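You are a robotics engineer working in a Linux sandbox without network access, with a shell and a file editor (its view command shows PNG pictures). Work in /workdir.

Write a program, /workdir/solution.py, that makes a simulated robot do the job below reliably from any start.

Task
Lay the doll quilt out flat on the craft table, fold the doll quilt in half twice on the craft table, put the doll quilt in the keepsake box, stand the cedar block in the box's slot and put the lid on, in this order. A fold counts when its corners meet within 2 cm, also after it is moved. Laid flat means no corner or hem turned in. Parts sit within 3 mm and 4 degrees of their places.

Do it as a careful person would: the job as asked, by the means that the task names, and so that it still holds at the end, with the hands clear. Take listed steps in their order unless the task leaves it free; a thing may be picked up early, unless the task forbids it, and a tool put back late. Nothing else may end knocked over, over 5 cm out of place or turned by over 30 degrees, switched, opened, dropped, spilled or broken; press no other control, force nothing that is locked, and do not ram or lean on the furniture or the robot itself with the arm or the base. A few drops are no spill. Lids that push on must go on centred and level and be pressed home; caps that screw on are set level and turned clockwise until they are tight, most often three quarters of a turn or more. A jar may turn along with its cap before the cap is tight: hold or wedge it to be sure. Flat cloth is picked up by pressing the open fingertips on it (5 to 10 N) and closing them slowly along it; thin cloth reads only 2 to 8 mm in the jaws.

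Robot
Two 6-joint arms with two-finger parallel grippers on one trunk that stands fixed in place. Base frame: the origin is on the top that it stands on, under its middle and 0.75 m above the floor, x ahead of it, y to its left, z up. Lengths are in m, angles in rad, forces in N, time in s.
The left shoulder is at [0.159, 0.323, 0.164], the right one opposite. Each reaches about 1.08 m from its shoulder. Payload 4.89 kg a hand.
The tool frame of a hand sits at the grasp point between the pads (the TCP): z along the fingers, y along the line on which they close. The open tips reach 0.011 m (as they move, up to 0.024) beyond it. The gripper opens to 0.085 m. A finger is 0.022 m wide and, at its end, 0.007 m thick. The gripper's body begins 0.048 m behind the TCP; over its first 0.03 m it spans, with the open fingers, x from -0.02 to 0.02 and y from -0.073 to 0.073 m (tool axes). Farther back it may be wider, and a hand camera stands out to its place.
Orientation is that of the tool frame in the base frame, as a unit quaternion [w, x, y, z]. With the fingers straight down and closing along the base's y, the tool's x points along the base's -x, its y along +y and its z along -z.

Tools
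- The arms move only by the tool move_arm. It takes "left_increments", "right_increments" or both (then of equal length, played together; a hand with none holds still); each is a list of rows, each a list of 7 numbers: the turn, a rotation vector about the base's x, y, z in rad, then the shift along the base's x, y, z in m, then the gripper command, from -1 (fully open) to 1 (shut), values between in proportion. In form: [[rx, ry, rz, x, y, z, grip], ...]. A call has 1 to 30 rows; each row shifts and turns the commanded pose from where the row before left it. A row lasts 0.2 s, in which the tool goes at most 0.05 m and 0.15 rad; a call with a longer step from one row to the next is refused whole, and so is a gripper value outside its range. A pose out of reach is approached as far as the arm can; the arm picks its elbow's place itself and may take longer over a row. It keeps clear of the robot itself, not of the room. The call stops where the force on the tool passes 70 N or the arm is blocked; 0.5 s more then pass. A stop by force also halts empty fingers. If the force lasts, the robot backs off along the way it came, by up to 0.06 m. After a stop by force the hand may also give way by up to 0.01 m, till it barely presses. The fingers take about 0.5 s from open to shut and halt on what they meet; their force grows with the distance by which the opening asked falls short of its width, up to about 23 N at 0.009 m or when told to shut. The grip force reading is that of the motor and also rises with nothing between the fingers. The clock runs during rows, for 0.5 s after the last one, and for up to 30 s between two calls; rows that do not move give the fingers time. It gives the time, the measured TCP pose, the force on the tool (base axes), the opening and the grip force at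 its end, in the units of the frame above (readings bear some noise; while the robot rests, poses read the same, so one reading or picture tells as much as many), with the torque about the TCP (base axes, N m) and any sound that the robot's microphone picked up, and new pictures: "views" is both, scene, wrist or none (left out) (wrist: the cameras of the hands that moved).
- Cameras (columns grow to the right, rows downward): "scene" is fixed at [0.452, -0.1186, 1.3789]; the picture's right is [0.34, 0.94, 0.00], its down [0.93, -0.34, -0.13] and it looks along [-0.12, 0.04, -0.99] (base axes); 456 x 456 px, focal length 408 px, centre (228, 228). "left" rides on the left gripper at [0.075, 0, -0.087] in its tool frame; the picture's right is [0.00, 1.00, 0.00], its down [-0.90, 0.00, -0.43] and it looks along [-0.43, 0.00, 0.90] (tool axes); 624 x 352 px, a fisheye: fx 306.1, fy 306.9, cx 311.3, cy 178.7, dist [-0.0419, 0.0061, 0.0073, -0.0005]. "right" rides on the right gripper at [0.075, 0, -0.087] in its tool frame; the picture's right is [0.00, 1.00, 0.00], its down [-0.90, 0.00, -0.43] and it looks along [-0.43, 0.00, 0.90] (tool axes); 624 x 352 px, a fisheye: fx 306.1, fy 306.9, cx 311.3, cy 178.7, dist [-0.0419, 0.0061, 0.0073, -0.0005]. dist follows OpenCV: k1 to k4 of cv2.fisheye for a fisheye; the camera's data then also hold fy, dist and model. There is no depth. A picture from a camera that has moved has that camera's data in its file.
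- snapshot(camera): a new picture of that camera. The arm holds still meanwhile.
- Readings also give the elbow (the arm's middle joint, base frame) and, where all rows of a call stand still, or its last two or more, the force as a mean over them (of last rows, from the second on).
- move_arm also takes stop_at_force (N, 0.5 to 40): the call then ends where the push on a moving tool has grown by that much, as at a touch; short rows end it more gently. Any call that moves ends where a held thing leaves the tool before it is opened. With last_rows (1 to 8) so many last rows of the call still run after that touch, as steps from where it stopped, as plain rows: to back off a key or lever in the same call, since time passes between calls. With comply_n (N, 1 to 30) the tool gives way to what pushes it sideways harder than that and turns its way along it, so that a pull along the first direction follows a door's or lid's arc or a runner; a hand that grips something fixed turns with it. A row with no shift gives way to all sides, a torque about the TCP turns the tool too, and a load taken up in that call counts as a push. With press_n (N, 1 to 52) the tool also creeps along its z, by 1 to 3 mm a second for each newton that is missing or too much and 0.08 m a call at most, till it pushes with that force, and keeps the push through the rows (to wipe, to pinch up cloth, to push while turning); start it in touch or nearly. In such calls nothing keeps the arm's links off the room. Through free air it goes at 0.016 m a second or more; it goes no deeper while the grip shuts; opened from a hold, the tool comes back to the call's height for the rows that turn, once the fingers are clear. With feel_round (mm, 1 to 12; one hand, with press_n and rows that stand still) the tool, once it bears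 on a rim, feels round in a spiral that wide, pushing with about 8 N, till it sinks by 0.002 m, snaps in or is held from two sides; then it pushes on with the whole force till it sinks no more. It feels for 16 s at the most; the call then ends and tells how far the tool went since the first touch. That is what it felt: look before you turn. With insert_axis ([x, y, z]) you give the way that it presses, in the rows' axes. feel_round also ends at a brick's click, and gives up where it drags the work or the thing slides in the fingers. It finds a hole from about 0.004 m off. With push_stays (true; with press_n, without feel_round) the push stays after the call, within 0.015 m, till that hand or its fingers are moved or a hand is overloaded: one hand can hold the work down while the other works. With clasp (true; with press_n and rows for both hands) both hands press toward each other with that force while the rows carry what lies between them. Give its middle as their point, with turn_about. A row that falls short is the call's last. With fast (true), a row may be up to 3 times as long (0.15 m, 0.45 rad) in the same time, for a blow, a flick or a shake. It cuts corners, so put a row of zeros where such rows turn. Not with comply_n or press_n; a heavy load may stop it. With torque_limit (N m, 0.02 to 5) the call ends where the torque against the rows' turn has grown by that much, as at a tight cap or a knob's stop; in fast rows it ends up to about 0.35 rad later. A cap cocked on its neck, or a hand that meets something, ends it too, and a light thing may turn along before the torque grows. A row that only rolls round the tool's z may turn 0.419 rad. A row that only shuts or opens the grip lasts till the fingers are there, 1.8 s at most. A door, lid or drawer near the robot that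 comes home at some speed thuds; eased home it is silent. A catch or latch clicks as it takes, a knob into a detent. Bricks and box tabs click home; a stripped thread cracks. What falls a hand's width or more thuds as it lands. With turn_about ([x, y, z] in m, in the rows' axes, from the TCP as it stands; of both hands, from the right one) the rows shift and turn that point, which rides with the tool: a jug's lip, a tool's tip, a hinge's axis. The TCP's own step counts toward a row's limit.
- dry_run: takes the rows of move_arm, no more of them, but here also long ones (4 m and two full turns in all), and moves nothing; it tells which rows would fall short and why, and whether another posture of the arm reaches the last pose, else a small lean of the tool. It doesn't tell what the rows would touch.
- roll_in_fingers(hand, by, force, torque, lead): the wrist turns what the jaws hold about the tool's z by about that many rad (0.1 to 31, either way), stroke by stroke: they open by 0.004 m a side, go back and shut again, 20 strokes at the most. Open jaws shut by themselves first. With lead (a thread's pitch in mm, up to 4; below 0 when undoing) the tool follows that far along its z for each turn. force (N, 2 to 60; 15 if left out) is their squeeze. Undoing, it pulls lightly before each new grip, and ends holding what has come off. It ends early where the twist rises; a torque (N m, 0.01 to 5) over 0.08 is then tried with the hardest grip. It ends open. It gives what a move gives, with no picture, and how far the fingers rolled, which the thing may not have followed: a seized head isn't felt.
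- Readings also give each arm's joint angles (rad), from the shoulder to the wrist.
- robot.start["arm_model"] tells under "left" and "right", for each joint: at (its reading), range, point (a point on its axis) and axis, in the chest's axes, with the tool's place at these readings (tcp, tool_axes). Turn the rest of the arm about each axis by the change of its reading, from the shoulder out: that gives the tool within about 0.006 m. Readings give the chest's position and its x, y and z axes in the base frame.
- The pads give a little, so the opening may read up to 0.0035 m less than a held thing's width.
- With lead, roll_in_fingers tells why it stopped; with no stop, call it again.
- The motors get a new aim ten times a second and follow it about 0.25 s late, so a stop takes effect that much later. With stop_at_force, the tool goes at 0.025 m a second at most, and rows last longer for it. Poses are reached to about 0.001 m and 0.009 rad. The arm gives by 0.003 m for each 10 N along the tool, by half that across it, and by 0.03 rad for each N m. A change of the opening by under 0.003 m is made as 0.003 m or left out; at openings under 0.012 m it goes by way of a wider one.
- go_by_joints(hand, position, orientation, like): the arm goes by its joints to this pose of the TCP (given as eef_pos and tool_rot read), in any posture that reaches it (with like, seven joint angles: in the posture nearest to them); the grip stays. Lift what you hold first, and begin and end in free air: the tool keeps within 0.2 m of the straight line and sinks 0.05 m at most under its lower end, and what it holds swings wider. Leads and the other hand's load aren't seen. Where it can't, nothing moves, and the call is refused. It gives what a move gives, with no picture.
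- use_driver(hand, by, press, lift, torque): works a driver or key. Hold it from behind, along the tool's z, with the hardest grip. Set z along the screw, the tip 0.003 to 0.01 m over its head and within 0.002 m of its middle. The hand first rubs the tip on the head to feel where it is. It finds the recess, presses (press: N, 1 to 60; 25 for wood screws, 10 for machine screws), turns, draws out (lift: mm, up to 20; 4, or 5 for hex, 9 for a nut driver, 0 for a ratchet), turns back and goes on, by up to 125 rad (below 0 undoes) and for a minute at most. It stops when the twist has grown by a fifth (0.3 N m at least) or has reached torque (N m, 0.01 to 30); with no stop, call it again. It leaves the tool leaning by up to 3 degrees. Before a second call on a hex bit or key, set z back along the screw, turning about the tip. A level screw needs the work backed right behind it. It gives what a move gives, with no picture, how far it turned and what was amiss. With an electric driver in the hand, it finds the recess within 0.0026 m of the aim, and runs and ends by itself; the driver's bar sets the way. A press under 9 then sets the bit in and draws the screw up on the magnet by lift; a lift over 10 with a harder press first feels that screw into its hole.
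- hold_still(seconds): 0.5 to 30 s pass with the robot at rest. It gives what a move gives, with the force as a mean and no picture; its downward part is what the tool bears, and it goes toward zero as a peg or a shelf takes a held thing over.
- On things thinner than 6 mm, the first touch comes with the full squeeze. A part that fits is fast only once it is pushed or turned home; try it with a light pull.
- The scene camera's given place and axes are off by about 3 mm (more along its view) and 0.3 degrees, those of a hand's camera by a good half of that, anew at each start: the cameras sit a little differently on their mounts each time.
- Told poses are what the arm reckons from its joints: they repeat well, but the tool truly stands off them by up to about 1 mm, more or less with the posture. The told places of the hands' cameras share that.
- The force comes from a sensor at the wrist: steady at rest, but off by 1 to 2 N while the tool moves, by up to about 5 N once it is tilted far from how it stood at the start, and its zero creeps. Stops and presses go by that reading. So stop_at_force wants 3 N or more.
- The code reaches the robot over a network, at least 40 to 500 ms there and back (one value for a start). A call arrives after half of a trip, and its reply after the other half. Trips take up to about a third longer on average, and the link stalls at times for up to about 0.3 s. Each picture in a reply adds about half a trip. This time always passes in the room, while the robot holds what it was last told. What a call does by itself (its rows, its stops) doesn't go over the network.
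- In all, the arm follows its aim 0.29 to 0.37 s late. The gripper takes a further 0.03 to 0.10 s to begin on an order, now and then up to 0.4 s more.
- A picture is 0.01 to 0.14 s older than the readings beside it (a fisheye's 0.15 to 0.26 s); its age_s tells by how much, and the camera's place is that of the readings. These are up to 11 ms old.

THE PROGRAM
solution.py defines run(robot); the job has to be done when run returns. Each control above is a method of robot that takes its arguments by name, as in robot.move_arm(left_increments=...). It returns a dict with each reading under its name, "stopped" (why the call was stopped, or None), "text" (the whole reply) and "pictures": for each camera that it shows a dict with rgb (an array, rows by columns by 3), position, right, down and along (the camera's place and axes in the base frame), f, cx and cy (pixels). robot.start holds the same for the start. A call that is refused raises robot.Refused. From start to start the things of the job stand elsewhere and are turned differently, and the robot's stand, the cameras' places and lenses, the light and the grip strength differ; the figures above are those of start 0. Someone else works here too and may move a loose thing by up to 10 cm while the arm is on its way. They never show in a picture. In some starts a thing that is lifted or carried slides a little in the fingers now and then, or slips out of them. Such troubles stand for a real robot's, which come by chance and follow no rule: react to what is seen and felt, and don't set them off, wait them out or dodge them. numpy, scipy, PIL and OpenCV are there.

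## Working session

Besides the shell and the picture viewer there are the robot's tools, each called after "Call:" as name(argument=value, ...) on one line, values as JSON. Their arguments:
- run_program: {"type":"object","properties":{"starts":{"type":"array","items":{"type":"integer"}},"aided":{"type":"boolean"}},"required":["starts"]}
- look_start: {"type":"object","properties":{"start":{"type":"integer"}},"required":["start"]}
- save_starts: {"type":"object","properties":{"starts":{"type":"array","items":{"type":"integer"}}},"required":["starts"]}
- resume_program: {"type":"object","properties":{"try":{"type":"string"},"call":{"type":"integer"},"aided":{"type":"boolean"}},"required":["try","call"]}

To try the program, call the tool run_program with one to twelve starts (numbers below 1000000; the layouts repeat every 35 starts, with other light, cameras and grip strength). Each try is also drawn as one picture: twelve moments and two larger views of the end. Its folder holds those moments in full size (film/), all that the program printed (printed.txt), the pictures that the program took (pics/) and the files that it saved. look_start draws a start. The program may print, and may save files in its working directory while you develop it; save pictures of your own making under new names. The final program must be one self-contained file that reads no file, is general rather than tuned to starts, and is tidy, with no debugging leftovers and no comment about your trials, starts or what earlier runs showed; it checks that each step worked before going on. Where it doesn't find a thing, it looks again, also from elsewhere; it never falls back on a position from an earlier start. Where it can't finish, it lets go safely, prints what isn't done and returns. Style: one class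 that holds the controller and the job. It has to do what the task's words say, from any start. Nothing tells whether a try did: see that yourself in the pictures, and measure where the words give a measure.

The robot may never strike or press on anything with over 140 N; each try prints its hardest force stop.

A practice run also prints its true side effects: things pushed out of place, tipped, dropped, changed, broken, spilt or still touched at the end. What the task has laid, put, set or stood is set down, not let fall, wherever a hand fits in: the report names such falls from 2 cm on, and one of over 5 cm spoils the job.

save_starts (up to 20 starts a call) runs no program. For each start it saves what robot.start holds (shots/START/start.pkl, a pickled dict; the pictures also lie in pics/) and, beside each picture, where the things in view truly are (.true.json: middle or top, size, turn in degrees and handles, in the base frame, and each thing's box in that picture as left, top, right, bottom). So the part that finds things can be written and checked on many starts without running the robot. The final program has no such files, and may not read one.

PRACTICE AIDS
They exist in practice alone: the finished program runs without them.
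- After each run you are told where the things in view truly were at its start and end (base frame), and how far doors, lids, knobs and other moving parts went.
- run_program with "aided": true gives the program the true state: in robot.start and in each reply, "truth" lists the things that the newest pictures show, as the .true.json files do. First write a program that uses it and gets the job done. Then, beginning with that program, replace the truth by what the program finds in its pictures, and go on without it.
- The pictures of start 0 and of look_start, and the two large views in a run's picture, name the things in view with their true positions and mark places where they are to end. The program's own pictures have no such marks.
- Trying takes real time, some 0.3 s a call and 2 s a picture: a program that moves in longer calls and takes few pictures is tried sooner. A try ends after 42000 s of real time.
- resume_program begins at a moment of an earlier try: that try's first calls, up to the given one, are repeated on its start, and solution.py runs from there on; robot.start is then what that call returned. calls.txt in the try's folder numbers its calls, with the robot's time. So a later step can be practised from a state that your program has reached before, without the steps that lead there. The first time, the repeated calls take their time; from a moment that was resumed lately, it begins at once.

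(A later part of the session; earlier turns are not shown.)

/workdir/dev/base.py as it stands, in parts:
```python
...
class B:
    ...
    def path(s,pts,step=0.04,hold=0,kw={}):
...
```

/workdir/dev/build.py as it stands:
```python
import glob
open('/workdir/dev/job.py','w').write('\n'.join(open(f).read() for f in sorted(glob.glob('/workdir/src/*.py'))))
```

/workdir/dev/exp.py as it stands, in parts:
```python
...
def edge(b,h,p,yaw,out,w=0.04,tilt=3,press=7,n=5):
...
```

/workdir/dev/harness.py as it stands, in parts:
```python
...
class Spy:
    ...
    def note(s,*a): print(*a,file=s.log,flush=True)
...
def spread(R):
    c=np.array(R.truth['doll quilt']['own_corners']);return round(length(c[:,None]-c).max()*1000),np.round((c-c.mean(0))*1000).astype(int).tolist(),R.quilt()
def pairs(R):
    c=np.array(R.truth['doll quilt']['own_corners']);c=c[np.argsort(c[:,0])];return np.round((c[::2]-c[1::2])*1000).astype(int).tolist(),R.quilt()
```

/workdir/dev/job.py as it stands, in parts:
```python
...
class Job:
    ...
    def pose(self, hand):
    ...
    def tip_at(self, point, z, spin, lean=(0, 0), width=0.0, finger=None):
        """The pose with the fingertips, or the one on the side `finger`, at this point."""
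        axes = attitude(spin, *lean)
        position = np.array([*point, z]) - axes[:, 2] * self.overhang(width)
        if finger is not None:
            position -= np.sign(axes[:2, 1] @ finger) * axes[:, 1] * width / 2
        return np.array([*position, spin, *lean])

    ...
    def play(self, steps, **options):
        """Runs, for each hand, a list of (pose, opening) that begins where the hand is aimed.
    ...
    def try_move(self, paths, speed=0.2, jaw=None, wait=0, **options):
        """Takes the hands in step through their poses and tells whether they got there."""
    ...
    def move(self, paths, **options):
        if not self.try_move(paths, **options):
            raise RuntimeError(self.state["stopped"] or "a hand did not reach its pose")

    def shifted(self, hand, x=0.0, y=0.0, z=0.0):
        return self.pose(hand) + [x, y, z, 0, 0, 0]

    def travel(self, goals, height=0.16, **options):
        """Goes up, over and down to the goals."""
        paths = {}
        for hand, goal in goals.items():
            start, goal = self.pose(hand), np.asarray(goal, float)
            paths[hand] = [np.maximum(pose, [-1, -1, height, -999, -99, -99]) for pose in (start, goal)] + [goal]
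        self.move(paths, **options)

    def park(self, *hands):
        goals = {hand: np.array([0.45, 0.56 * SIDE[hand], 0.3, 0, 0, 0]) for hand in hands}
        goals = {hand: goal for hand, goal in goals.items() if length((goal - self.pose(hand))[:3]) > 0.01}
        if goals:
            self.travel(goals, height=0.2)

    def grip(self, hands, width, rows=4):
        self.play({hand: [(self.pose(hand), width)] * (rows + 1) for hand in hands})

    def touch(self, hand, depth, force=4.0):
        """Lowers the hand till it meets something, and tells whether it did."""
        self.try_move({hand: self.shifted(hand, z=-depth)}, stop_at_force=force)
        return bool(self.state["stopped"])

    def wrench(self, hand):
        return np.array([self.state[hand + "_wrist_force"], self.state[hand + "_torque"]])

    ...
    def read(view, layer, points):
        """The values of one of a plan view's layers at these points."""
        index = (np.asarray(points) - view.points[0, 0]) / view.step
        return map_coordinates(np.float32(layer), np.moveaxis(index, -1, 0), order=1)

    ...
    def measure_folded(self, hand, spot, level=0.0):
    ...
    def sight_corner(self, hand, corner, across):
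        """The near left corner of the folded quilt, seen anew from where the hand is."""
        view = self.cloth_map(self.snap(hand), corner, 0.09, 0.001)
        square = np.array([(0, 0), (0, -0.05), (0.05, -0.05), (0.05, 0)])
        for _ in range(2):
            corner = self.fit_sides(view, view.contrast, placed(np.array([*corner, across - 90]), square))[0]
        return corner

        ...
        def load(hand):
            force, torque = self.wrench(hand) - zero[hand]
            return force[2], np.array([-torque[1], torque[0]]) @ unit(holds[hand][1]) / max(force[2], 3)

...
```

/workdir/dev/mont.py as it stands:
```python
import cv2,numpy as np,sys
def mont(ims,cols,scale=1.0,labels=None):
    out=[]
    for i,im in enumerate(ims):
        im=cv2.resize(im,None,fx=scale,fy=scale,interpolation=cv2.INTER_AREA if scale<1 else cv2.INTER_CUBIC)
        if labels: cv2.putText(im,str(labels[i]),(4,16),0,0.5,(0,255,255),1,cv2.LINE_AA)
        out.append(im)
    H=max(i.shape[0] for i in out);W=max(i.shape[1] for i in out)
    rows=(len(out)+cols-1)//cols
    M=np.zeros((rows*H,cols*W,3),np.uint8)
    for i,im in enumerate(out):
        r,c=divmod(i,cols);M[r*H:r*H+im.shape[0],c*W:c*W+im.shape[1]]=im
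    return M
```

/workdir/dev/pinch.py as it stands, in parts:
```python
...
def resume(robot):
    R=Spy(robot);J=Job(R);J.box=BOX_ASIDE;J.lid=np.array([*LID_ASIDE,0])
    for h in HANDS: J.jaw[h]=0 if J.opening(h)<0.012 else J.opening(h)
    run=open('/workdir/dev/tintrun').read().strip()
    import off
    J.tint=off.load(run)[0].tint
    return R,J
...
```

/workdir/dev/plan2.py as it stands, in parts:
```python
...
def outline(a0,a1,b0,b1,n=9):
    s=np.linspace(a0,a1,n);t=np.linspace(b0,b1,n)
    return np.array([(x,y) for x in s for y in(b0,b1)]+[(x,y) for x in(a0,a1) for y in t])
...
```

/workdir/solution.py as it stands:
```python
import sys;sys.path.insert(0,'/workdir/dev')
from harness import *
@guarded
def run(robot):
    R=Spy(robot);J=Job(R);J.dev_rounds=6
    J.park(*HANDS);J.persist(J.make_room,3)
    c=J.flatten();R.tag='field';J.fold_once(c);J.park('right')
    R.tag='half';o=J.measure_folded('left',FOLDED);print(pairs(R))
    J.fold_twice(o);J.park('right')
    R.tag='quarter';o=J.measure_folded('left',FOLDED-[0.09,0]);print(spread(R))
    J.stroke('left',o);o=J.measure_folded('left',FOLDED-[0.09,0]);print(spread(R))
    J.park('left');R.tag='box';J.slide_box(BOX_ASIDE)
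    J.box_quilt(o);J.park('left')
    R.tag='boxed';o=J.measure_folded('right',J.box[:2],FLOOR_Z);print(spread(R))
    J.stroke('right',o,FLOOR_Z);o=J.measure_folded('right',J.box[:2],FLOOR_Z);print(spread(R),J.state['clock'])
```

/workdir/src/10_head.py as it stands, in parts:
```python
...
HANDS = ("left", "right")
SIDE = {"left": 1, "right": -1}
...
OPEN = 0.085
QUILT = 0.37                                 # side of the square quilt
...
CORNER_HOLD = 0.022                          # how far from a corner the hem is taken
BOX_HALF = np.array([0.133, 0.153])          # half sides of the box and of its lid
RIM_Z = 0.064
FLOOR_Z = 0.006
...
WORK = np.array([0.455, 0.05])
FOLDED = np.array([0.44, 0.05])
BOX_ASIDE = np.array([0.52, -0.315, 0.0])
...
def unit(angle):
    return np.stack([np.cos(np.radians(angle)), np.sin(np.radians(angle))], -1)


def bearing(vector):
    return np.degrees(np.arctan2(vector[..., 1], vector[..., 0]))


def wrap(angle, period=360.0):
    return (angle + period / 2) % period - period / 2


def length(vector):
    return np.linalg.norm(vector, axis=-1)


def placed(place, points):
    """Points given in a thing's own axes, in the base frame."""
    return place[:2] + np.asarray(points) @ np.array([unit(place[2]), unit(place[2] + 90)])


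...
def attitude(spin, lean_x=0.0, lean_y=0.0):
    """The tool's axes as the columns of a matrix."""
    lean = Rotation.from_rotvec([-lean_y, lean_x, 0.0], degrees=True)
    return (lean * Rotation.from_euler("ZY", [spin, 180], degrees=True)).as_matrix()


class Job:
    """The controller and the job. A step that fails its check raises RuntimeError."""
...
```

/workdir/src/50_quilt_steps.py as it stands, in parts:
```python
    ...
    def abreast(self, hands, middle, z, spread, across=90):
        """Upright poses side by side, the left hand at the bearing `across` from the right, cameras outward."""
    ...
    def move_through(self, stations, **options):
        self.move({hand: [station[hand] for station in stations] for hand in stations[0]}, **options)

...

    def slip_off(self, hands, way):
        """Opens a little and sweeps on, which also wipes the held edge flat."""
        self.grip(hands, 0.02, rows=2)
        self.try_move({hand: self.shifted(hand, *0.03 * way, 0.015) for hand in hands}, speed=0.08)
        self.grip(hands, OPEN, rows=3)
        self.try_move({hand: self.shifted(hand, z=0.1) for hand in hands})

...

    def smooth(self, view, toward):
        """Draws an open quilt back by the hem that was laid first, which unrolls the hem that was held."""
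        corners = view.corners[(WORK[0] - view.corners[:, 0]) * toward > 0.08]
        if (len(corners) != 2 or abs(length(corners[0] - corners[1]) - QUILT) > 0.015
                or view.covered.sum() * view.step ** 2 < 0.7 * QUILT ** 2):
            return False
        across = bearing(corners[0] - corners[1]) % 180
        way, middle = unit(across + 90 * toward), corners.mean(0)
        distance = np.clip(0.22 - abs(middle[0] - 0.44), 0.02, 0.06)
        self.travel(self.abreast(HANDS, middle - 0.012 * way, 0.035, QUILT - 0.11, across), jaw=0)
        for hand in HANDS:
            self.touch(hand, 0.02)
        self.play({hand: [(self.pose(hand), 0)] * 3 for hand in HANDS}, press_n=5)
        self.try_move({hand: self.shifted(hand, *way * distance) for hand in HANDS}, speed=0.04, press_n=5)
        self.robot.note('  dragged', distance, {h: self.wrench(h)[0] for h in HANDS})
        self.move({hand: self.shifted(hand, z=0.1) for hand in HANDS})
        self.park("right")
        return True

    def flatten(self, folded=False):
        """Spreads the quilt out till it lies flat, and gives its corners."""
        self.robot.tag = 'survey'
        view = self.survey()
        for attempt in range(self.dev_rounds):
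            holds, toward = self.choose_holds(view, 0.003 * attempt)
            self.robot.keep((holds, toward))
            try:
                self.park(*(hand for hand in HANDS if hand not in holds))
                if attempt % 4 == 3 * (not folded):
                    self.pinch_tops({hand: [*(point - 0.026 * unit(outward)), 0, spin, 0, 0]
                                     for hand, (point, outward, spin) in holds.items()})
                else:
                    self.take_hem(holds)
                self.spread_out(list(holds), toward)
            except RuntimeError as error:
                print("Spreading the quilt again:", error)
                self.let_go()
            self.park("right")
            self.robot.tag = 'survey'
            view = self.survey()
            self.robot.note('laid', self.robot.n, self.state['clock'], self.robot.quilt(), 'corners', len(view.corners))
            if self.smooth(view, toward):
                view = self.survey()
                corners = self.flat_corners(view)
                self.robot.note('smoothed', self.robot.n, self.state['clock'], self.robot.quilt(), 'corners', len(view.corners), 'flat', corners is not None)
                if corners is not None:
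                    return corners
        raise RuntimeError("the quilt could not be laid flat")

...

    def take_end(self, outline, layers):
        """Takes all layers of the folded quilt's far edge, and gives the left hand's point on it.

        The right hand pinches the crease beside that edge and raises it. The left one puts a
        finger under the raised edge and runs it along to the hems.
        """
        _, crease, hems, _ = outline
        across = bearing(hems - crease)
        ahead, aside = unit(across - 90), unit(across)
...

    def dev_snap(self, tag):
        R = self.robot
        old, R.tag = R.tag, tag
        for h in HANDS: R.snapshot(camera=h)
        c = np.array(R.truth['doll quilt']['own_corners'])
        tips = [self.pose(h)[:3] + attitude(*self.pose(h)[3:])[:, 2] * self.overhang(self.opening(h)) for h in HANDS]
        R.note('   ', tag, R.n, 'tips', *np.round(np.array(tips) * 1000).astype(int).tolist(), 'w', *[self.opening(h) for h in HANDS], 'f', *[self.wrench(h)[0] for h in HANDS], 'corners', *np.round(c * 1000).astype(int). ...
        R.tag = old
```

```bash
cd /workdir && for r in $(ls runs | awk -F_ '$1>=40 && $1<=64 || $1>=78 && $1<=87'); do echo "## $r: $(grep -v '^import\|^from\|^@guard\|^def run' runs/$r/solution.py | tr '\n' ' ' | tr -s ' ' | cut -c1-260)"; done; cat dev/pinch.py | tail -20; head -5 runs/088_start2/calls.txt; grep -n snapshot runs/088_start2/calls.txt | sed -n '30,36p'
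```

```text
## 040_start31:  b=C(robot);b.snap('left','s',True) c=corners(b);m=c.mean(0);u=nrm(c[1]+c[2]-c[0]-c[3]);v=np.array([u[1],-u[0]]);a=bearing(v) pl=m-v*0.018;pr=m-v*0.162 b.move(left=[*pl,0.1,a-180],right=[*pr,0.1,a],jaw=0.06) k=variant();W=dict(left=0.06,right=[0.048,0.052][k])
## 041_start31:  b=C(robot);b.snap('left','s',True) c=corners(b);m=c.mean(0);u=nrm(c[1]+c[2]-c[0]-c[3]);v=np.array([u[1],-u[0]]);a=bearing(v) pl=m-v*0.018;pr=m-v*0.162 b.move(left=[*pl,0.1,a-180],right=[*pr,0.1,a],jaw=0.06) k=variant();W=[0.085,0.062][k] grabboth(b,dict(left=
## 042_start31:  b=C(robot);b.snap('left','s',True) c=corners(b);m=c.mean(0);u=nrm(c[1]+c[2]-c[0]-c[3]);v=np.array([u[1],-u[0]]);a=bearing(v) pl=m-v*0.018;pr=m-v*0.162 b.move(left=[*pl,0.1,a-180],right=[*pr,0.1,a],jaw=0.06) k=variant();W=[0.085,0.062][k] grabboth(b,dict(left=
## 043_start31:  b=C(robot);b.snap('left','s',True) c=corners(b);print(c.tolist()) near=c[np.argsort(c[:,0])[:2]];far=c[np.argsort(c[:,0])[2:]].mean(0);n=near.mean(0) u=nrm(far-n);v=np.array([-u[1],u[0]]);a=bearing(v) k=variant();W=0.044;lean=[0,30][k] e=n+u*((near-n)@u).min(
## 044_start31:  b=C(robot);b.snap('left','s',True) c=corners(b);print(c.tolist()) near=c[np.argsort(c[:,0])[:2]];far=c[np.argsort(c[:,0])[2:]].mean(0);n=near.mean(0) u=nrm(far-n);v=np.array([-u[1],u[0]]);a=bearing(v) k=variant();W=0.044;lean=[0,30][k] e=n+u*((near-n)@u).min(
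## 045_start31:  b=C(robot);b.snap('left','s',True);h='left' V=[dict(W=.036),dict(W=.036,follow=0),dict(W=.044),dict(W=.044,D=.003),dict(W=.052),dict(W=.066),dict(W=.030),dict(W=.040,end=8,press=10),dict(W=.036,D=.001),dict(W=.036,D=.003)] for k,kw in enumerate(V): c=corners(
## 046_start31:  b=C(robot);b.snap('left','s',True) c=corners(b) near=c[np.argsort(c[:,0])[:2]];far=c[np.argsort(c[:,0])[2:]].mean(0);n=near.mean(0) u=nrm(far-n);v=np.array([-u[1],u[0]]);a=bearing(v) k=variant();W=[0.040,0.046][k];lean=20 e=n+u*((near-n)@u).min() pl=e-v*0.02;
## 047_start31:  b=C(robot);b.snap('left','s',True) c=corners(b) near=c[np.argsort(c[:,0])[:2]];far=c[np.argsort(c[:,0])[2:]].mean(0);n=near.mean(0) u=nrm(far-n);v=np.array([-u[1],u[0]]);a=bearing(v) k=variant();W=[0.040,0.046][k];lean=20 e=n+u*((near-n)@u).min() pl=e-v*0.02;
## 048_start31:  b=C(robot);b.snap('left','s',True);h='left' c=corners(b);o=np.argsort(c[:,0]);n=c[o[:2]];f=c[o[2:]];n=n[np.argmax(n[:,1])];f=f[np.argmax(f[:,1])] u=nrm(f-n);v=np.array([-u[1],u[0]]) T=[(n+(f-n)*t,v,W,hold) for t,W,hold in [(.5,.036,.009),(.3,.036,.0075),(.7,.
## 049_start31:  b=C(robot);b.move(left=b.campose([0.40,0.06,0.25],0),jaw=0.085);p=b.snap('left','s',True);spread(b,'start','left') # crease edge from the picture o=ortho(p,(0.33,0.06),(0.08,0.12),0.001,0.008).astype(int);m=(np.abs(o-o[2,120]).sum(2)>70) X=lambda y:0.25+np.ar
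## 050_start31:  b=C(robot);b.move(left=b.campose([0.40,0.06,0.25],0),jaw=0.085);p=b.snap('left','s',True);spread(b,'start','left') # crease edge from the picture o=ortho(p,(0.33,0.06),(0.08,0.12),0.001,0.008).astype(int);m=(np.abs(o-o[2,120]).sum(2)>70) X=lambda y:0.25+np.ar
## 051_start31:  b=C(robot);b.snap('left','s',True) c=corners(b);o=np.argsort(c[:,0]);n=c[o[:2]].mean(0);f=c[o[2:]].mean(0) u=nrm(f-n);v=np.array([-u[1],u[0]]);a=bearing(v) h='left';b.move(left=[*(f-v*0.05),0.1,a-90],jaw=0.064) print(hump(b,h,f-u*0.014-v*0.045,a-90));spread(b
## 052_start31:  b=C(robot);b.snap('left','s',True) c=corners(b);o=np.argsort(c[:,0]);n=c[o[:2]].mean(0);f=c[o[2:]].mean(0) u=nrm(f-n);v=np.array([-u[1],u[0]]);a=bearing(v) k=variant();w1=[0.05,0.025][k] h='left';b.move(left=[*(f-v*0.09),0.1,a-90],jaw=0.085) print(hump(b,h,f-
## 053_start31:  b=C(robot);b.snap('left','s',True) c=corners(b);o=np.argsort(c[:,0]);n=c[o[:2]].mean(0);f=c[o[2:]].mean(0) u=nrm(f-n);v=np.array([-u[1],u[0]]);a=bearing(v) k=variant();w1=[0.05,0.025][k] h='left';b.move(left=[*(f-v*0.09),0.1,a-90],jaw=0.085) print(hump(b,h,f-
## 054_start31: def dry(b,h,*Q): Q=[b.pose(h),*Q];t=b.robot.dry_run(**{h+'_increments':[[float(x) for x in rowof(q0,q1,0.042)] for q0,q1 in zip(Q[:-1],Q[1:])]})['text'] return 'ok' if 'would fall short' not in t else t[t.find('would fall short')-12:][:110] b=C(robot);b.snap('
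## 055_start31: def ends(b): c=corners(b);o=np.argsort(c[:,0]);return c[o[:2]].mean(0),c[o[2:]].mean(0) b=C(robot);b.snap('left','s',True) n,f=ends(b);u=nrm(f-n);v=np.array([-u[1],u[0]]);a=bearing(v) K=f-v*0.184-u*0.022;y=a+90 b.move(left=[0.55,0.25,0.15,a-180],right=[*K,0.1,
## 056_start31: def ends(b): c=corners(b);o=np.argsort(c[:,0]);return c[o[:2]].mean(0),c[o[2:]].mean(0) b=C(robot);b.snap('left','s',True) n,f=ends(b);u=nrm(f-n);v=np.array([-u[1],u[0]]);a=bearing(v) K=f-v*0.184-u*0.022;y=a-90 b.move(left=[0.55,0.25,0.15,a-180],right=[*K,0.1,
## 057_start31:  V=variant() b=C(robot);b.snap('left','s',True) c=corners(b);n=c.mean(0);ctr=np.array(b.q()['centre'][:2]) d=nrm(ctr-n);u=unit(bearing(d)+45);v=np.array([-u[1],u[0]]);a=bearing(v) b.snap('scene','s',True);box=b.T('keepsake box');print(box,n,ctr,a) m=ctr+u*0.09
## 058_start31:  V=variant() b=C(robot);b.snap('left','s',True) c=corners(b);n=c.mean(0);ctr=np.array(b.q()['centre'][:2]) d=nrm(ctr-n);u=unit(bearing(d)+45);v=np.array([-u[1],u[0]]);a=bearing(v) b.snap('scene','s',True);box=b.T('keepsake box') m=ctr+u*0.092 K=m-v*0.0715 b.mo
## 059_start31:  V=variant() b=C(robot);b.snap('left','s',True) c=corners(b);n=c.mean(0);ctr=np.array(b.q()['centre'][:2]) d=nrm(ctr-n);u=unit(bearing(d)+45);v=np.array([-u[1],u[0]]);a=bearing(v) b.snap('scene','s',True);box=b.T('keepsake box') m=ctr+u*0.09 K=m-v*0.092-u*0.02
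## 060_start31:  V=variant() b=C(robot) def H(c,A,z,t): u=unit(A-90);v=unit(A) return dict(left=leaned([*(c+v*0.065),z],A-180,u*R0*(1-t)),right=leaned([*(c-v*0.065),z+0.003],A-90+90*t,-v*(L0+(50-L0)*t))) R0,L0=0,10 bc=np.array([0.454,-0.303]);yb=-174 g=bc-unit(yb+90)*0.019 A=
## 061_start31:  V=variant() b=C(robot) def H(c,A,z,t): u=unit(A-90);v=unit(A) return dict(left=leaned([*(c+v*0.065),z],A-180,u*R0*(1-t)),right=leaned([*(c-v*0.065),z+0.003],A-90+90*t,-v*(L0+(50-L0)*t))) R0,L0=0,10 bc=np.array([0.454,-0.303]);yb=-174 g=bc-unit(yb+90)*0.019 A=
## 062_start31:  V=variant() b=C(robot) b.move(right=[0.4,-0.35,0.3,90],jaw=0.085) b.move(left=b.campose([0.47,0.08,0.42],0),jaw=0.085);b.snap('left','s') c=corners(b);m=c.mean(0) i=min(range(4),key=lambda i:(c[i]+c[i-1])[0]);L,R=sorted([i,(i-1)%4],key=lambda k:-c[k][1]) v=nr
## 063_start31:  V=variant() b=C(robot) b.move(right=[0.4,-0.35,0.3,90],jaw=0.085) b.move(left=b.campose([0.47,0.08,0.42],0),jaw=0.085);b.snap('left','s') c=corners(b);m=c.mean(0) i=min(range(4),key=lambda i:(c[i]+c[i-1])[0]);L,R=sorted([i,(i-1)%4],key=lambda k:-c[k][1]) v=nr
## 064_start31:  b=C(robot) b.move(right=[0.3,-0.75,0.35,0],left=[0.45,0.2,0.35,-90]) p0=b.pose('left') def ok(q): t=robot.dry_run(left_increments=[[*Rotation.from_matrix(attitude(*q[3:])@attitude(*p0[3:]).T).as_rotvec(),*(np.array(q[:3])-p0[:3]),1]])['text'] return 'would fa
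## 078_start25:  R,J=resume(robot) def S(t): R.tag=t for h in HANDS: R.snapshot(camera=h) R.note(t,R.n,st(J,'left'),st(J,'right'),R.truth['doll quilt']['own_corners'],R.quilt()) def look(): J.park('right');R.tag='survey';v=J.survey();print(R.n,R.truth['doll quilt']['own_corne
## 079_start7:  print(robot.start['text'][:1500]) 
## 080_start7:  print(robot.start['text'][:1500]) 
## 081_start7:  print(robot.start['text'][:1000]) 
## 082_start7:  print(robot.start['text'][:1000]) 
## 083_start7:  print(robot.start['text'][:1000]) 
## 084_start2:  R,J=resume(robot);J.box=np.array([0.521,-0.313,179.]) R.tag='half';o=J.measure_folded('left',FOLDED);print(pairs(R)) J.fold_twice(o);J.park('right') R.tag='quarter';o=J.measure_folded('left',FOLDED-[0.09,0]);print(spread(R)) J.box_quilt(o);J.park('left') R.ta
## 085_start2:  R,J=resume(robot);J.box=np.array([0.521,-0.313,179.]) R.tag='half';o=J.measure_folded('left',FOLDED);print(pairs(R)) J.fold_twice(o);J.park('right') R.tag='quarter';o=J.measure_folded('left',FOLDED-[0.09,0]);print(spread(R)) J.box_quilt(o);J.park('left') R.ta
## 086_start2:  R,J=resume(robot);c=np.array([0.252,0.133]) def side(t): R.tag=t J.travel({'left':J.tip_at(c+[0.0,0.0],0.05,-90,(0,45),OPEN)},height=0.12,jaw=OPEN);J.snap('left');print(t,spread(R)) side('a') for d in ((0.012,-0.012),(0.04,-0.02)): J.travel({'left':J.tip_at(c
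## 087_start2:  R,J=resume(robot);c=np.array([0.252,0.133]) def side(t): R.tag=t J.travel({'left':J.tip_at(c+[0.035,0.03],0.03,-135,(28,28),OPEN)},height=0.12,jaw=OPEN);J.snap('left');print(t,spread(R)) side('a') for d in ((0.012,-0.012),(0.04,-0.02)): J.travel({'left':J.tip
        R.snapshot(camera='scene') if k else None
        c=np.array(R.truth['doll quilt']['own_corners'])[:,:2];m=c.mean(0)
        i=max(range(4),key=lambda i:(c[i]+c[i-1])[0]);L,Rr=sorted([i,(i-1)%4],key=lambda k:-c[k][1])
        a=bearing(c[L]-c[Rr]);o=a-90;kw=draw(rng);d={h:rng.uniform(0.012,0.06) for h in HANDS}
        holds={'left':(c[L]-unit(a)*d['left'],o,a-180),'right':(c[Rr]+unit(a)*d['right'],o,a)}
        J.travel({h:[*p,0.11,s,0,0] for h,(p,_,s) in holds.items()},height=0.11,jaw=kw['width'])
        try:
            for h,(p,o,s) in holds.items():
                v=J.see_quilt(J.snap(h),p,0.06,0.001);off=length(v.hem-p)+(np.abs(wrap(v.outward-o))>30)
                if np.min(off,initial=1)>0.015: raise RuntimeError
                near=off<off.min()+0.008;o=bearing(unit(v.outward[near]).mean(0))
                holds[h]=(p+unit(o)*np.median((v.hem[near]-p)@unit(o)),o,s+wrap(o-s-90,180))
        except RuntimeError: R.note('bench nohem');break
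        J.pinch_edges(holds,**kw);w0={h:J.opening(h) for h in HANDS}
        for h in HANDS: R.snapshot(camera=h)
        for _ in range(2):
            if J.try_move({h:[*J.pose(h)[:2],0.06,*J.pose(h)[3:]] for h in HANDS},speed=0.1): break
        for h in HANDS: R.note('BENCH',dict(h=h,n=R.n,d=round(d[h],4),w0=w0[h],w1=J.opening(h),**kw))
        J.try_move({h:[*J.pose(h)[:2],0.031,*J.pose(h)[3:]] for h in HANDS},speed=0.1)
        J.slip_off(HANDS,unit(a-90))
1 1.2 s hold_still
2 3.9 s move_arm
3 7.9 s move_arm
4 9.2 s hold_still
5 9.5 s snapshot
128:128 295.7 s snapshot
133:133 312.6 s snapshot
136:136 321.0 s snapshot
142:142 339.3 s snapshot
145:145 347.6 s snapshot
149:149 358.3 s snapshot
160:160 386.0 s snapshot
```

```bash
cd /workdir && ls shots | tr '\n' ' ' && python - <<'E'
import sys,glob,json,cv2,numpy as np
sys.path.insert(0,'dev')
from mont import mont
ims=[];lab=[];T=set()
for s in range(35):
    f=glob.glob(f'shots/{s}/pics/*scene*.png')[0]
    t=json.load(open(glob.glob(f'shots/{s}/pics/*scene*.true.json')[0]))['things']
    tb=[x for x in t if x['name']=='craft table'][0];T.add((tuple(tb['top']),tuple(tb['size']),tb['yaw']))
    if s%3==0: ims.append(cv2.imread(f));lab.append(str(s))
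print(T)
cv2.imwrite('viz/a.png',mont(ims,4,0.8,lab))
E
cat dev/pinch.py | head -20
```

```text
0 1 10 11 12 13 14 15 16 17 18 19 2 20 21 22 23 24 25 26 27 28 29 3 30 31 32 33 34 35 36 37 38 39 4 5 6 7 8 9 {((0.29, 0.1, 0.0), (1.19, 0.79), 90.0), ((0.34, 0.05, 0.0), (1.19, 0.79), 90.0)}
from harness import *
def resume(robot):
    R=Spy(robot);J=Job(R);J.box=BOX_ASIDE;J.lid=np.array([*LID_ASIDE,0])
    for h in HANDS: J.jaw[h]=0 if J.opening(h)<0.012 else J.opening(h)
    run=open('/workdir/dev/tintrun').read().strip()
    import off
    J.tint=off.load(run)[0].tint
    return R,J
def watch(J,hands):
    play=J.play
    def p(steps,**k):
        r=play(steps,**k)
        J.robot.note('    ',*[f"{h[0]} z{J.pose(h)[2]*1000-J.overhang(J.opening(h))*1000:.1f} lean{np.round(J.pose(h)[4:],1)} f{J.state[h+'_wrist_force']} t{J.state[h+'_torque']} w{J.opening(h)}" for h in hands])
        for h in hands: J.robot.snapshot(camera=h)
        return r
    J.play=p
def bench(R,J,n,draw):
    rng=np.random.default_rng(int(abs(R.start['left_eef_pos'][0])*1e4)+len(R.start['text']))
    for k in range(n):
        R.snapshot(camera='scene') if k else None
```

View /workdir/viz/a.png

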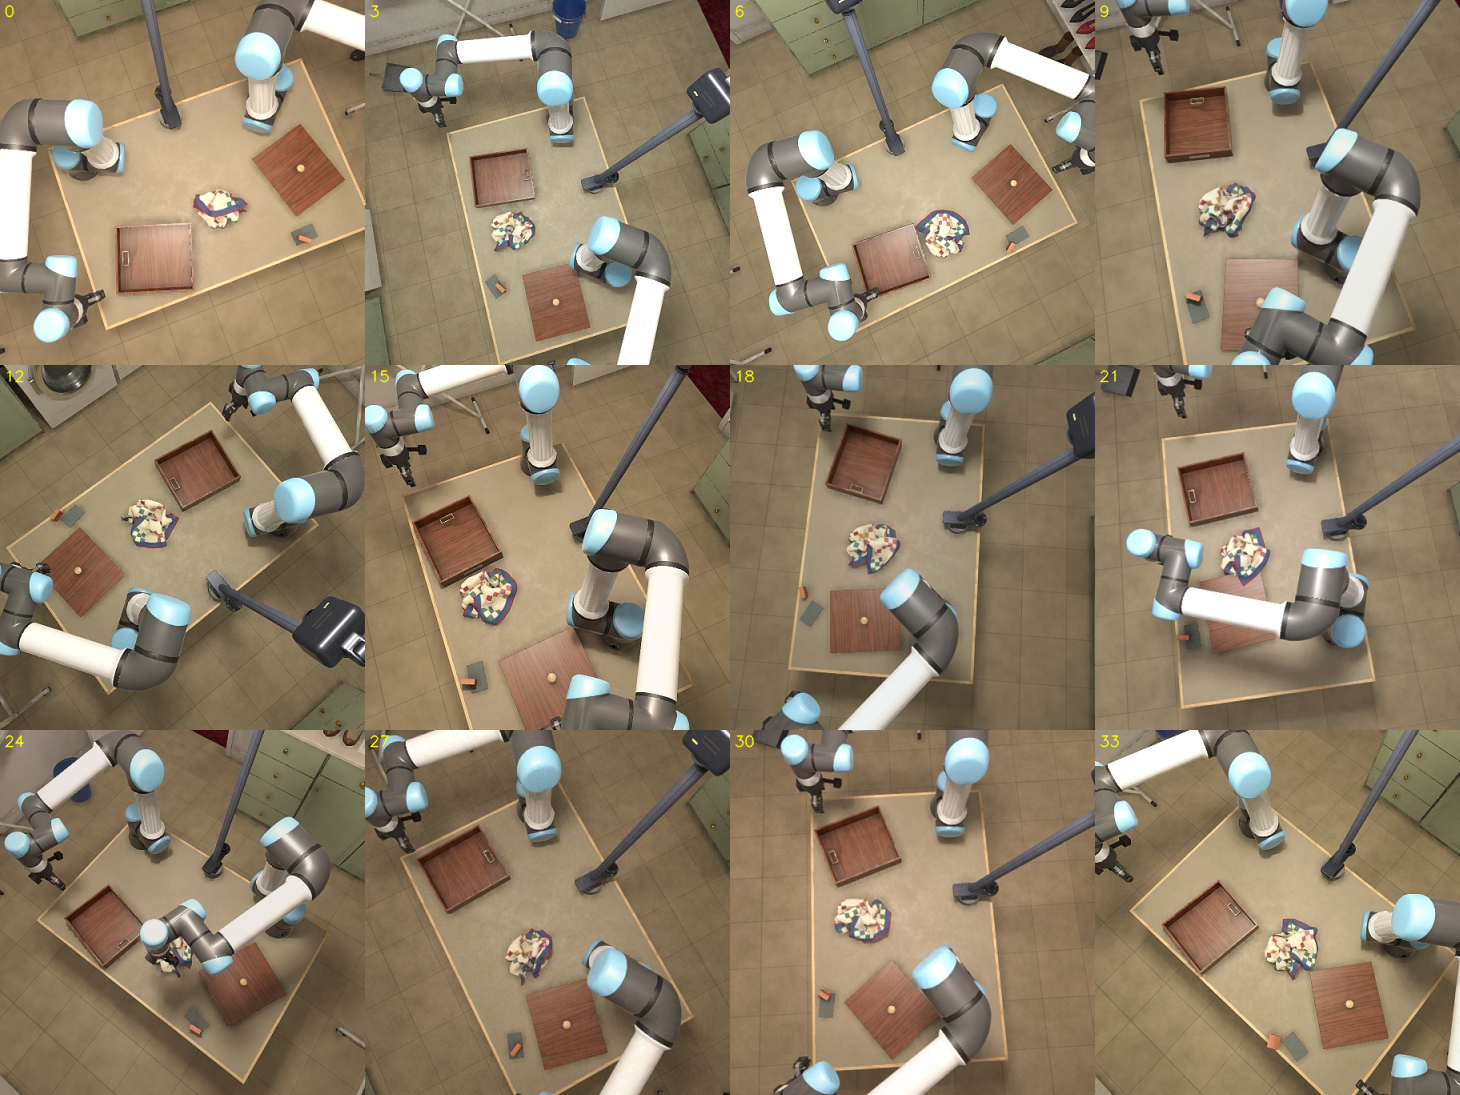

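```bash
cd /workdir && for s in 2 6 7 16 25; do echo $s $(grep snapshot runs/088_start$s/calls.txt | awk '{printf "%d:%s ",NR,$1}' | cut -c1-500); done; echo 088_start6 > dev/tintrun; cat > solution.py <<'E'
import sys;sys.path.insert(0,'/workdir/dev')
from pinch import *
@guarded
def run(robot):
    R,J=resume(robot)
    J.park(*HANDS)
    for h in HANDS:
        o='right' if h=='left' else 'left'
        J.travel({h:[0.7,0.07*SIDE[h],0.15,-90*SIDE[h],0,0]});p0=J.pose(h)
        for x in (0.69,0.74):
          for y in (0.07,):
            out=[]
            for lx,ly in ((30,0),(35,0),(40,0),(45,0),(50,0),(35,15),(40,15),(45,15),(50,15),(40,25),(45,25),(50,25),(55,25),(45,35),(50,35),(55,35)):
                q=J.tip_at(np.array([x+0.01,y*SIDE[h]]),-0.03,-90*SIDE[h],(lx,ly*SIDE[h]),0.06,np.array([1,0]))
                t=robot.dry_run(**{h+'_increments':[J.row(p0,q,0.06)]})['text']
                out.append(f"{lx},{ly}:{'ok' if 'would fall short' not in t else 'NO'}")
            print(h,x,y,*out)
        J.park(h)
E
```

```text
2 1:5 2:14 3:18 4:21 5:24 6:28 7:30 8:53 9:63 10:66 11:69 12:88 13:91 14:102 15:103 16:105 17:106 18:109 19:110 20:112 21:113 22:115 23:116 24:118 25:119 26:121 27:123 28:124 29:127 30:128 31:133 32:136 33:142 34:145 35:149 36:160 37:161 38:163 39:164 40:167 41:168 42:170 43:171 44:174 45:175 46:177 47:178 48:180 49:181 50:184 51:185 52:190 53:193 54:199 55:202
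6 1:5 2:14 3:18 4:29 5:32 6:36 7:38 8:61 9:71 10:74 11:77 12:96 13:99 14:108 15:109 16:111 17:112 18:115 19:116 20:118 21:119 22:121 23:122 24:124 25:125 26:127 27:129 28:130 29:133 30:134 31:139
7 1:5 2:14 3:23 4:27 5:30 6:33 7:37 8:41 9:43 10:66 11:76 12:79 13:82 14:101 15:104 16:113 17:114 18:116 19:117 20:120 21:121 22:123 23:124 24:126 25:127 26:129 27:130 28:132 29:134 30:135 31:138 32:139 33:144 34:147 35:153 36:156 37:160 38:171 39:172 40:174 41:175 42:178 43:179 44:181 45:182 46:185 47:186 48:188 49:189 50:191 51:192 52:195 53:196 54:201 55:204 56:210 57:213
16 1:5 2:14 3:18 4:21 5:24 6:28 7:30 8:53 9:57 10:59 11:82 12:92 13:95 14:98 15:117 16:120 17:131 18:132 19:134 20:135 21:138 22:139 23:141 24:142 25:144 26:145 27:147 28:148 29:150 30:152 31:153 32:156 33:157 34:162 35:165 36:171 37:174 38:178 39:189 40:190 41:192 42:193 43:196 44:197 45:199 46:200
25 1:5 2:14 3:23 4:32 5:36 6:47 7:50 8:54 9:56 10:77 11:87 12:91 13:93 14:116 15:126 16:129 17:132 18:151 19:154 20:164 21:165 22:167 23:168 24:171 25:172 26:174 27:175 28:177 29:178 30:180 31:181 32:183 33:185 34:186 35:189 36:190 37:195 38:198 39:204 40:207 41:211 42:222 43:223 44:225 45:226 46:229 47:230 48:232 49:233 50:236 51:237 52:239 53:240 54:242 55:243 56:246 57:247 58:252 59:255 60:261 61:264
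```

Call:
resume_program(try="runs/088_start6", call=99, aided=true)

```text
start 6: the program ran to its end; ended at 306 s after 70 calls; force stops 0; side effects: none; picture: runs/089_start6/film.png
truly, at the start (base frame, m): doll quilt middle [0.513, 0.026, 0.021], its own corners [[0.524, -0.013, 0.001], [0.612, 0.051, 0.006], [0.565, 0.143, 0.001], [0.413, -0.085, 0.013]], 30% lying open; craft table top [0.34, 0.05, 0.0], turned 90.0 degrees; keepsake box top [0.505, -0.27, 0.006], turned -7.0 degrees; keepsake box middle [0.507, -0.251, 0.032], turned -7.0 degrees; cedar block middle [0.693, 0.288, 0.027], turned 126.0 degrees; keepsake box lid middle [0.428, 0.441, 0.022], turned 105.0 degrees
truly, at the end (base frame, m): doll quilt middle [0.447, 0.048, 0.003], its own corners [[0.636, 0.139, 0.002], [0.264, 0.137, 0.003], [0.26, 0.131, 0.001], [0.629, 0.127, 0.001]], 51% lying open; craft table top [0.34, 0.05, 0.0], turned 90.0 degrees; keepsake box top [0.52, -0.331, 0.006], turned -1.0 degrees; keepsake box middle [0.52, -0.312, 0.032], turned -1.0 degrees; cedar block middle [0.693, 0.288, 0.027], turned 126.0 degrees; keepsake box lid middle [0.331, 0.55, 0.022], turned 90.0 degrees; cedar block board middle [0.668, 0.349, 0.004], turned 94.0 degrees
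left 0.69 0.07 30,0:ok 35,0:ok 40,0:ok 45,0:ok 50,0:ok 35,15:ok 40,15:ok 45,15:ok 50,15:ok 40,25:ok 45,25:ok 50,25:ok 55,25:ok 45,35:ok 50,35:ok 55,35:ok
left 0.74 0.07 30,0:ok 35,0:ok 40,0:NO 45,0:NO 50,0:NO 35,15:ok 40,15:ok 45,15:ok 50,15:NO 40,25:ok 45,25:ok 50,25:NO 55,25:NO 45,35:ok 50,35:ok 55,35:NO
right 0.69 0.07 30,0:ok 35,0:ok 40,0:ok 45,0:ok 50,0:ok 35,15:ok 40,15:ok 45,15:ok 50,15:ok 40,25:ok 45,25:ok 50,25:ok 55,25:ok 45,35:ok 50,35:ok 55,35:ok
right 0.74 0.07 30,0:ok 35,0:ok 40,0:NO 45,0:NO 50,0:NO 35,15:ok 40,15:ok 45,15:ok 50,15:NO 40,25:ok 45,25:ok 50,25:NO 55,25:NO 45,35:ok 50,35:ok 55,35:NO
```

```bash
cd /workdir && cp src/50_quilt_steps.py dev/old_50_trace.txt && python - <<'E'
import re
s=open('src/50_quilt_steps.py').read()
a=s.index('    def take_end(');b=s.index('    def dev_snap(')
new='''    def feel_edge(self):
        """Feels for the table's far edge."""
        self.travel({"left": self.tip_at((0.8, 0.15), 0.015, 0)}, jaw=0)
        if self.touch("left", 0.027) or self.try_move({"left": self.shifted("left", x=-0.2)}, stop_at_force=3):
            raise RuntimeError("the table's edge was not found")
        self.edge = self.pose("left")[0] - 0.011
        self.robot.note('  table edge', self.edge, self.wrench('left')[0])
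        self.move({"left": [self.shifted("left", x=0.01), self.shifted("left", x=0.01, z=0.1)]})

    def end_hold(self, middle, z, lean, across=90, width=0.0):
        """Poses with the farther fingertips on either side of the middle; hands that lean ahead also lean apart."""
        ahead, apart = unit(across - 90), max(lean, 0) * 0.6
        return {hand: self.tip_at(middle + SIDE[hand] * GRIP_SPREAD / 2 * unit(across), z,
                                  across - 90 - SIDE[hand] * (90 - apart / 3),
                                  lean * ahead + SIDE[hand] * apart * unit(across), width, ahead) for hand in HANDS}

    def take_end(self, outline):
        """Slides the folded quilt's far end over the table's edge and takes all its layers by their faces."""
        across = bearing(outline[2] - outline[1])
        middle = np.array([self.edge + OVERHANG, FOLDED[1]])
        self.drag(outline[1:3].mean(0) - 0.055 * unit(across - 90), middle - [0.055, 0], GRIP_SPREAD, across, 90)
        self.dev_snap('dragged')
        self.move(self.end_hold(middle + [0.008, 0], 0.04, 38, width=OPEN), jaw=OPEN)
        hold = middle - [OVERHANG - 0.006, 0]
        self.move_through([self.end_hold(hold + [x, 0], z, 38, width=OPEN) for x, z in (
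            (OVERHANG + 0.002, -0.015), (0.018, -0.028))], speed=0.06)
        self.dev_snap('under')
        self.move(self.end_hold(hold, 0.012, 38, width=OPEN), speed=0.05)
        self.dev_snap('up')
        openings = [*np.linspace(OPEN, 0.012, 7), 0.003, 0, 0, 0, 0]
        self.play({hand: [(self.end_hold(hold, 0.012, 38, width=ahead)[hand], opening)
                          for ahead, opening in zip(openings, [OPEN, *openings])] for hand in HANDS})
        self.dev_snap('shut')
        if not all(map(self.has_cloth, HANDS)):
            raise RuntimeError("the quilt's end is not in the fingers")
        return hold

    def fold_twice(self, outline):
        """Carries the far end of the half-folded quilt over onto its near end."""
        start = self.take_end(outline)
        corner = start + [OVERHANG - QUILT, QUILT / 4]

        def station(t):
            end = corner + [OVERHANG - 0.012, -QUILT / 4]
            return self.end_hold(start + (end - start) * t, 0.016 + 0.2 * min(t, 1 - t), 38 - 63 * t)

        self.move_through([station(t) for t in np.linspace(0.125, 0.75, 6)], speed=0.1)
        self.dev_snap('apex')
        corner = self.sight_corner("left", corner, 90)
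        self.robot.note('  corner', corner)
        self.move_through([station(t) for t in (0.875, 1)], speed=0.1)
        self.dev_snap('down')
        self.slip_off(HANDS, np.array([-1, 0]))
        self.dev_snap('off')

    def box_quilt(self, outline):
        """Lifts the folded quilt by its crease and draws it over the box's near rim onto the floor."""
        start = self.take_end(outline)
        self.move_through([self.end_hold(start - [back, 0], z, lean) for back, z, lean in (
            (0.015, 0.06, 25), (0.06, 0.13, 10), (0.13, 0.19, 0), (0.15, 0.26, 0))], speed=0.1)
        self.dev_snap('hang')
        across = 90 + wrap(self.box[2], 180)
        ahead, goal = unit(across - 90), placed(self.box, (0, -0.019))
        self.move(self.end_hold(goal - 0.17 * ahead, 0.26, 0, across), speed=0.1, wait=4)
        self.dev_snap('before')
        self.move_through([self.end_hold(goal + along * ahead, z, 0, across) for along, z in (
            (-0.17, 0.17), (-0.1, 0.15), (-0.04, 0.105), (0, 0.07), (0.05, 0.024))], speed=0.08)
        self.dev_snap('down')
        self.slip_off(HANDS, ahead, 0.03)
        self.dev_snap('off')

'''
s=s[:a]+new+s[b:]
s=s.replace('''    def slip_off(self, hands, way):''','''    def slip_off(self, hands, way, width=OPEN):''').replace('''        self.grip(hands, OPEN, rows=3)
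''','''        self.grip(hands, width, rows=3)
''')
a=s.index('    def smooth(');b=s.index('    def flatten(')
s=s[:a]+'''    def drag(self, start, end, spread, *across):
        """Presses two fingertips on the quilt, on either side of the start, and slides it to the end."""
        self.travel(self.abreast(HANDS, start, 0.045, spread, across[0]), jaw=0)
        for hand in HANDS:
            self.touch(hand, 0.03)
        self.play({hand: [(self.pose(hand), 0)] * 3 for hand in HANDS}, press_n=5)
        self.try_move({hand: self.abreast(HANDS, end, self.pose(hand)[2], spread, across[-1])[hand] for hand in HANDS},
                      speed=0.05, press_n=5)
        self.robot.note('  dragged', {h: self.wrench(h)[0] for h in HANDS})
        self.move({hand: self.shifted(hand, z=0.05) for hand in HANDS})

    def smooth(self, view, toward):
        """Draws an open quilt back by the hem that was laid first, which unrolls the hem that was held."""
        corners = view.corners[(WORK[0] - view.corners[:, 0]) * toward > 0.08]
        if (len(corners) != 2 or abs(length(corners[0] - corners[1]) - QUILT) > 0.015
                or view.covered.sum() * view.step ** 2 < 0.7 * QUILT ** 2):
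            return False
        across = bearing(corners[0] - corners[1]) % 180
        way, middle = unit(across + 90 * toward), corners.mean(0)
        start = middle - 0.012 * way
        self.drag(start, start + way * np.clip(0.22 - abs(middle[0] - 0.44), 0.02, 0.06), QUILT - 0.11, across)
        self.park("right")
        return True

'''+s[b:]
open('src/50_quilt_steps.py','w').write(s)
s=open('src/10_head.py').read()
s=s.replace('''BOX_HALF =''','''GRIP_SPREAD = 0.14                           # between the hands on the folded quilt
OVERHANG = 0.035                             # how far its end is slid over the table's edge
BOX_HALF =''').replace("FOLDED = np.array([0.44, 0.05])","FOLDED = np.array([0.44, 0.025])")
open('src/10_head.py','w').write(s)
E
python dev/build.py && python - <<'E'
import sys;sys.path.insert(0,'dev')
from harness import *
J=Job.__new__(Job)
for l in (38,20):
  for h,p in J.end_hold(np.array([0.7,0]),0,l).items(): print(h,p,attitude(*p[3:])[:,1],attitude(*p[3:])[:,2])
E
cat > solution.py <<'E'
import sys;sys.path.insert(0,'/workdir/dev')
from pinch import *
@guarded
def run(robot):
    R,J=resume(robot);J.box=np.array([0.52,-0.312,-1.])
    R.tag='half';o=J.measure_folded('left',FOLDED);print(pairs(R))
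    J.feel_edge()
    J.fold_twice(o);J.park('right')
    R.tag='quarter';o=J.measure_folded('left',np.array([J.edge-0.24,FOLDED[1]]));print(spread(R))
    J.box_quilt(o);J.park('left')
    R.tag='boxed';o=J.measure_folded('right',J.box[:2],FLOOR_Z);print(spread(R))
E
```

```text
left [  0.714   0.079   0.017 -82.4    38.     22.8  ] [ 0.767 -0.002 -0.641] [-0.599 -0.359 -0.716]
right [  0.714  -0.079   0.017  82.4    38.    -22.8  ] [-0.767 -0.002  0.641] [-0.599  0.359 -0.716]
left [  0.708   0.075   0.022 -86.     20.     12.   ] [ 0.935  0.032 -0.353] [-0.34  -0.204 -0.918]
right [  0.708  -0.075   0.022  86.     20.    -12.   ] [-0.935  0.032  0.353] [-0.34   0.204 -0.918]
```

Call:
resume_program(try="runs/088_start6", call=99, aided=true)

```text
start 6: the program ran to its end; ended at 443 s after 90 calls; force stops 0; side effects: none; picture: runs/090_start6/film.png
truly, at the start (base frame, m): doll quilt middle [0.513, 0.026, 0.021], its own corners [[0.524, -0.013, 0.001], [0.612, 0.051, 0.006], [0.565, 0.143, 0.001], [0.413, -0.085, 0.013]], 30% lying open; craft table top [0.34, 0.05, 0.0], turned 90.0 degrees; keepsake box top [0.505, -0.27, 0.006], turned -7.0 degrees; keepsake box middle [0.507, -0.251, 0.032], turned -7.0 degrees; cedar block middle [0.693, 0.288, 0.027], turned 126.0 degrees; keepsake box lid middle [0.428, 0.441, 0.022], turned 105.0 degrees
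truly, at the end (base frame, m): doll quilt middle [0.496, -0.303, 0.022], its own corners [[0.459, -0.176, 0.009], [0.425, -0.233, 0.021], [0.427, -0.216, 0.007], [0.59, -0.404, 0.019]], 24% lying open; craft table top [0.34, 0.05, 0.0], turned 90.0 degrees; keepsake box top [0.52, -0.331, 0.006], turned -1.0 degrees; keepsake box middle [0.52, -0.312, 0.032], turned -1.0 degrees; cedar block middle [0.693, 0.288, 0.027], turned 126.0 degrees; keepsake box lid middle [0.331, 0.55, 0.022], turned 90.0 degrees; cedar block board middle [0.668, 0.349, 0.004], turned 94.0 degrees
([[-4, -6, -2], [-7, -12, -1]], (0.51, 0.019))
(262, [[-43, 67, -2], [-43, 32, -1], [-48, 28, -2], [134, -126, 5]], (0.28, 0.037))
(263, [[-16, 81, -5], [-50, 24, 7], [-48, 41, -7], [115, -147, 5]], (0.24, 0.06))
```

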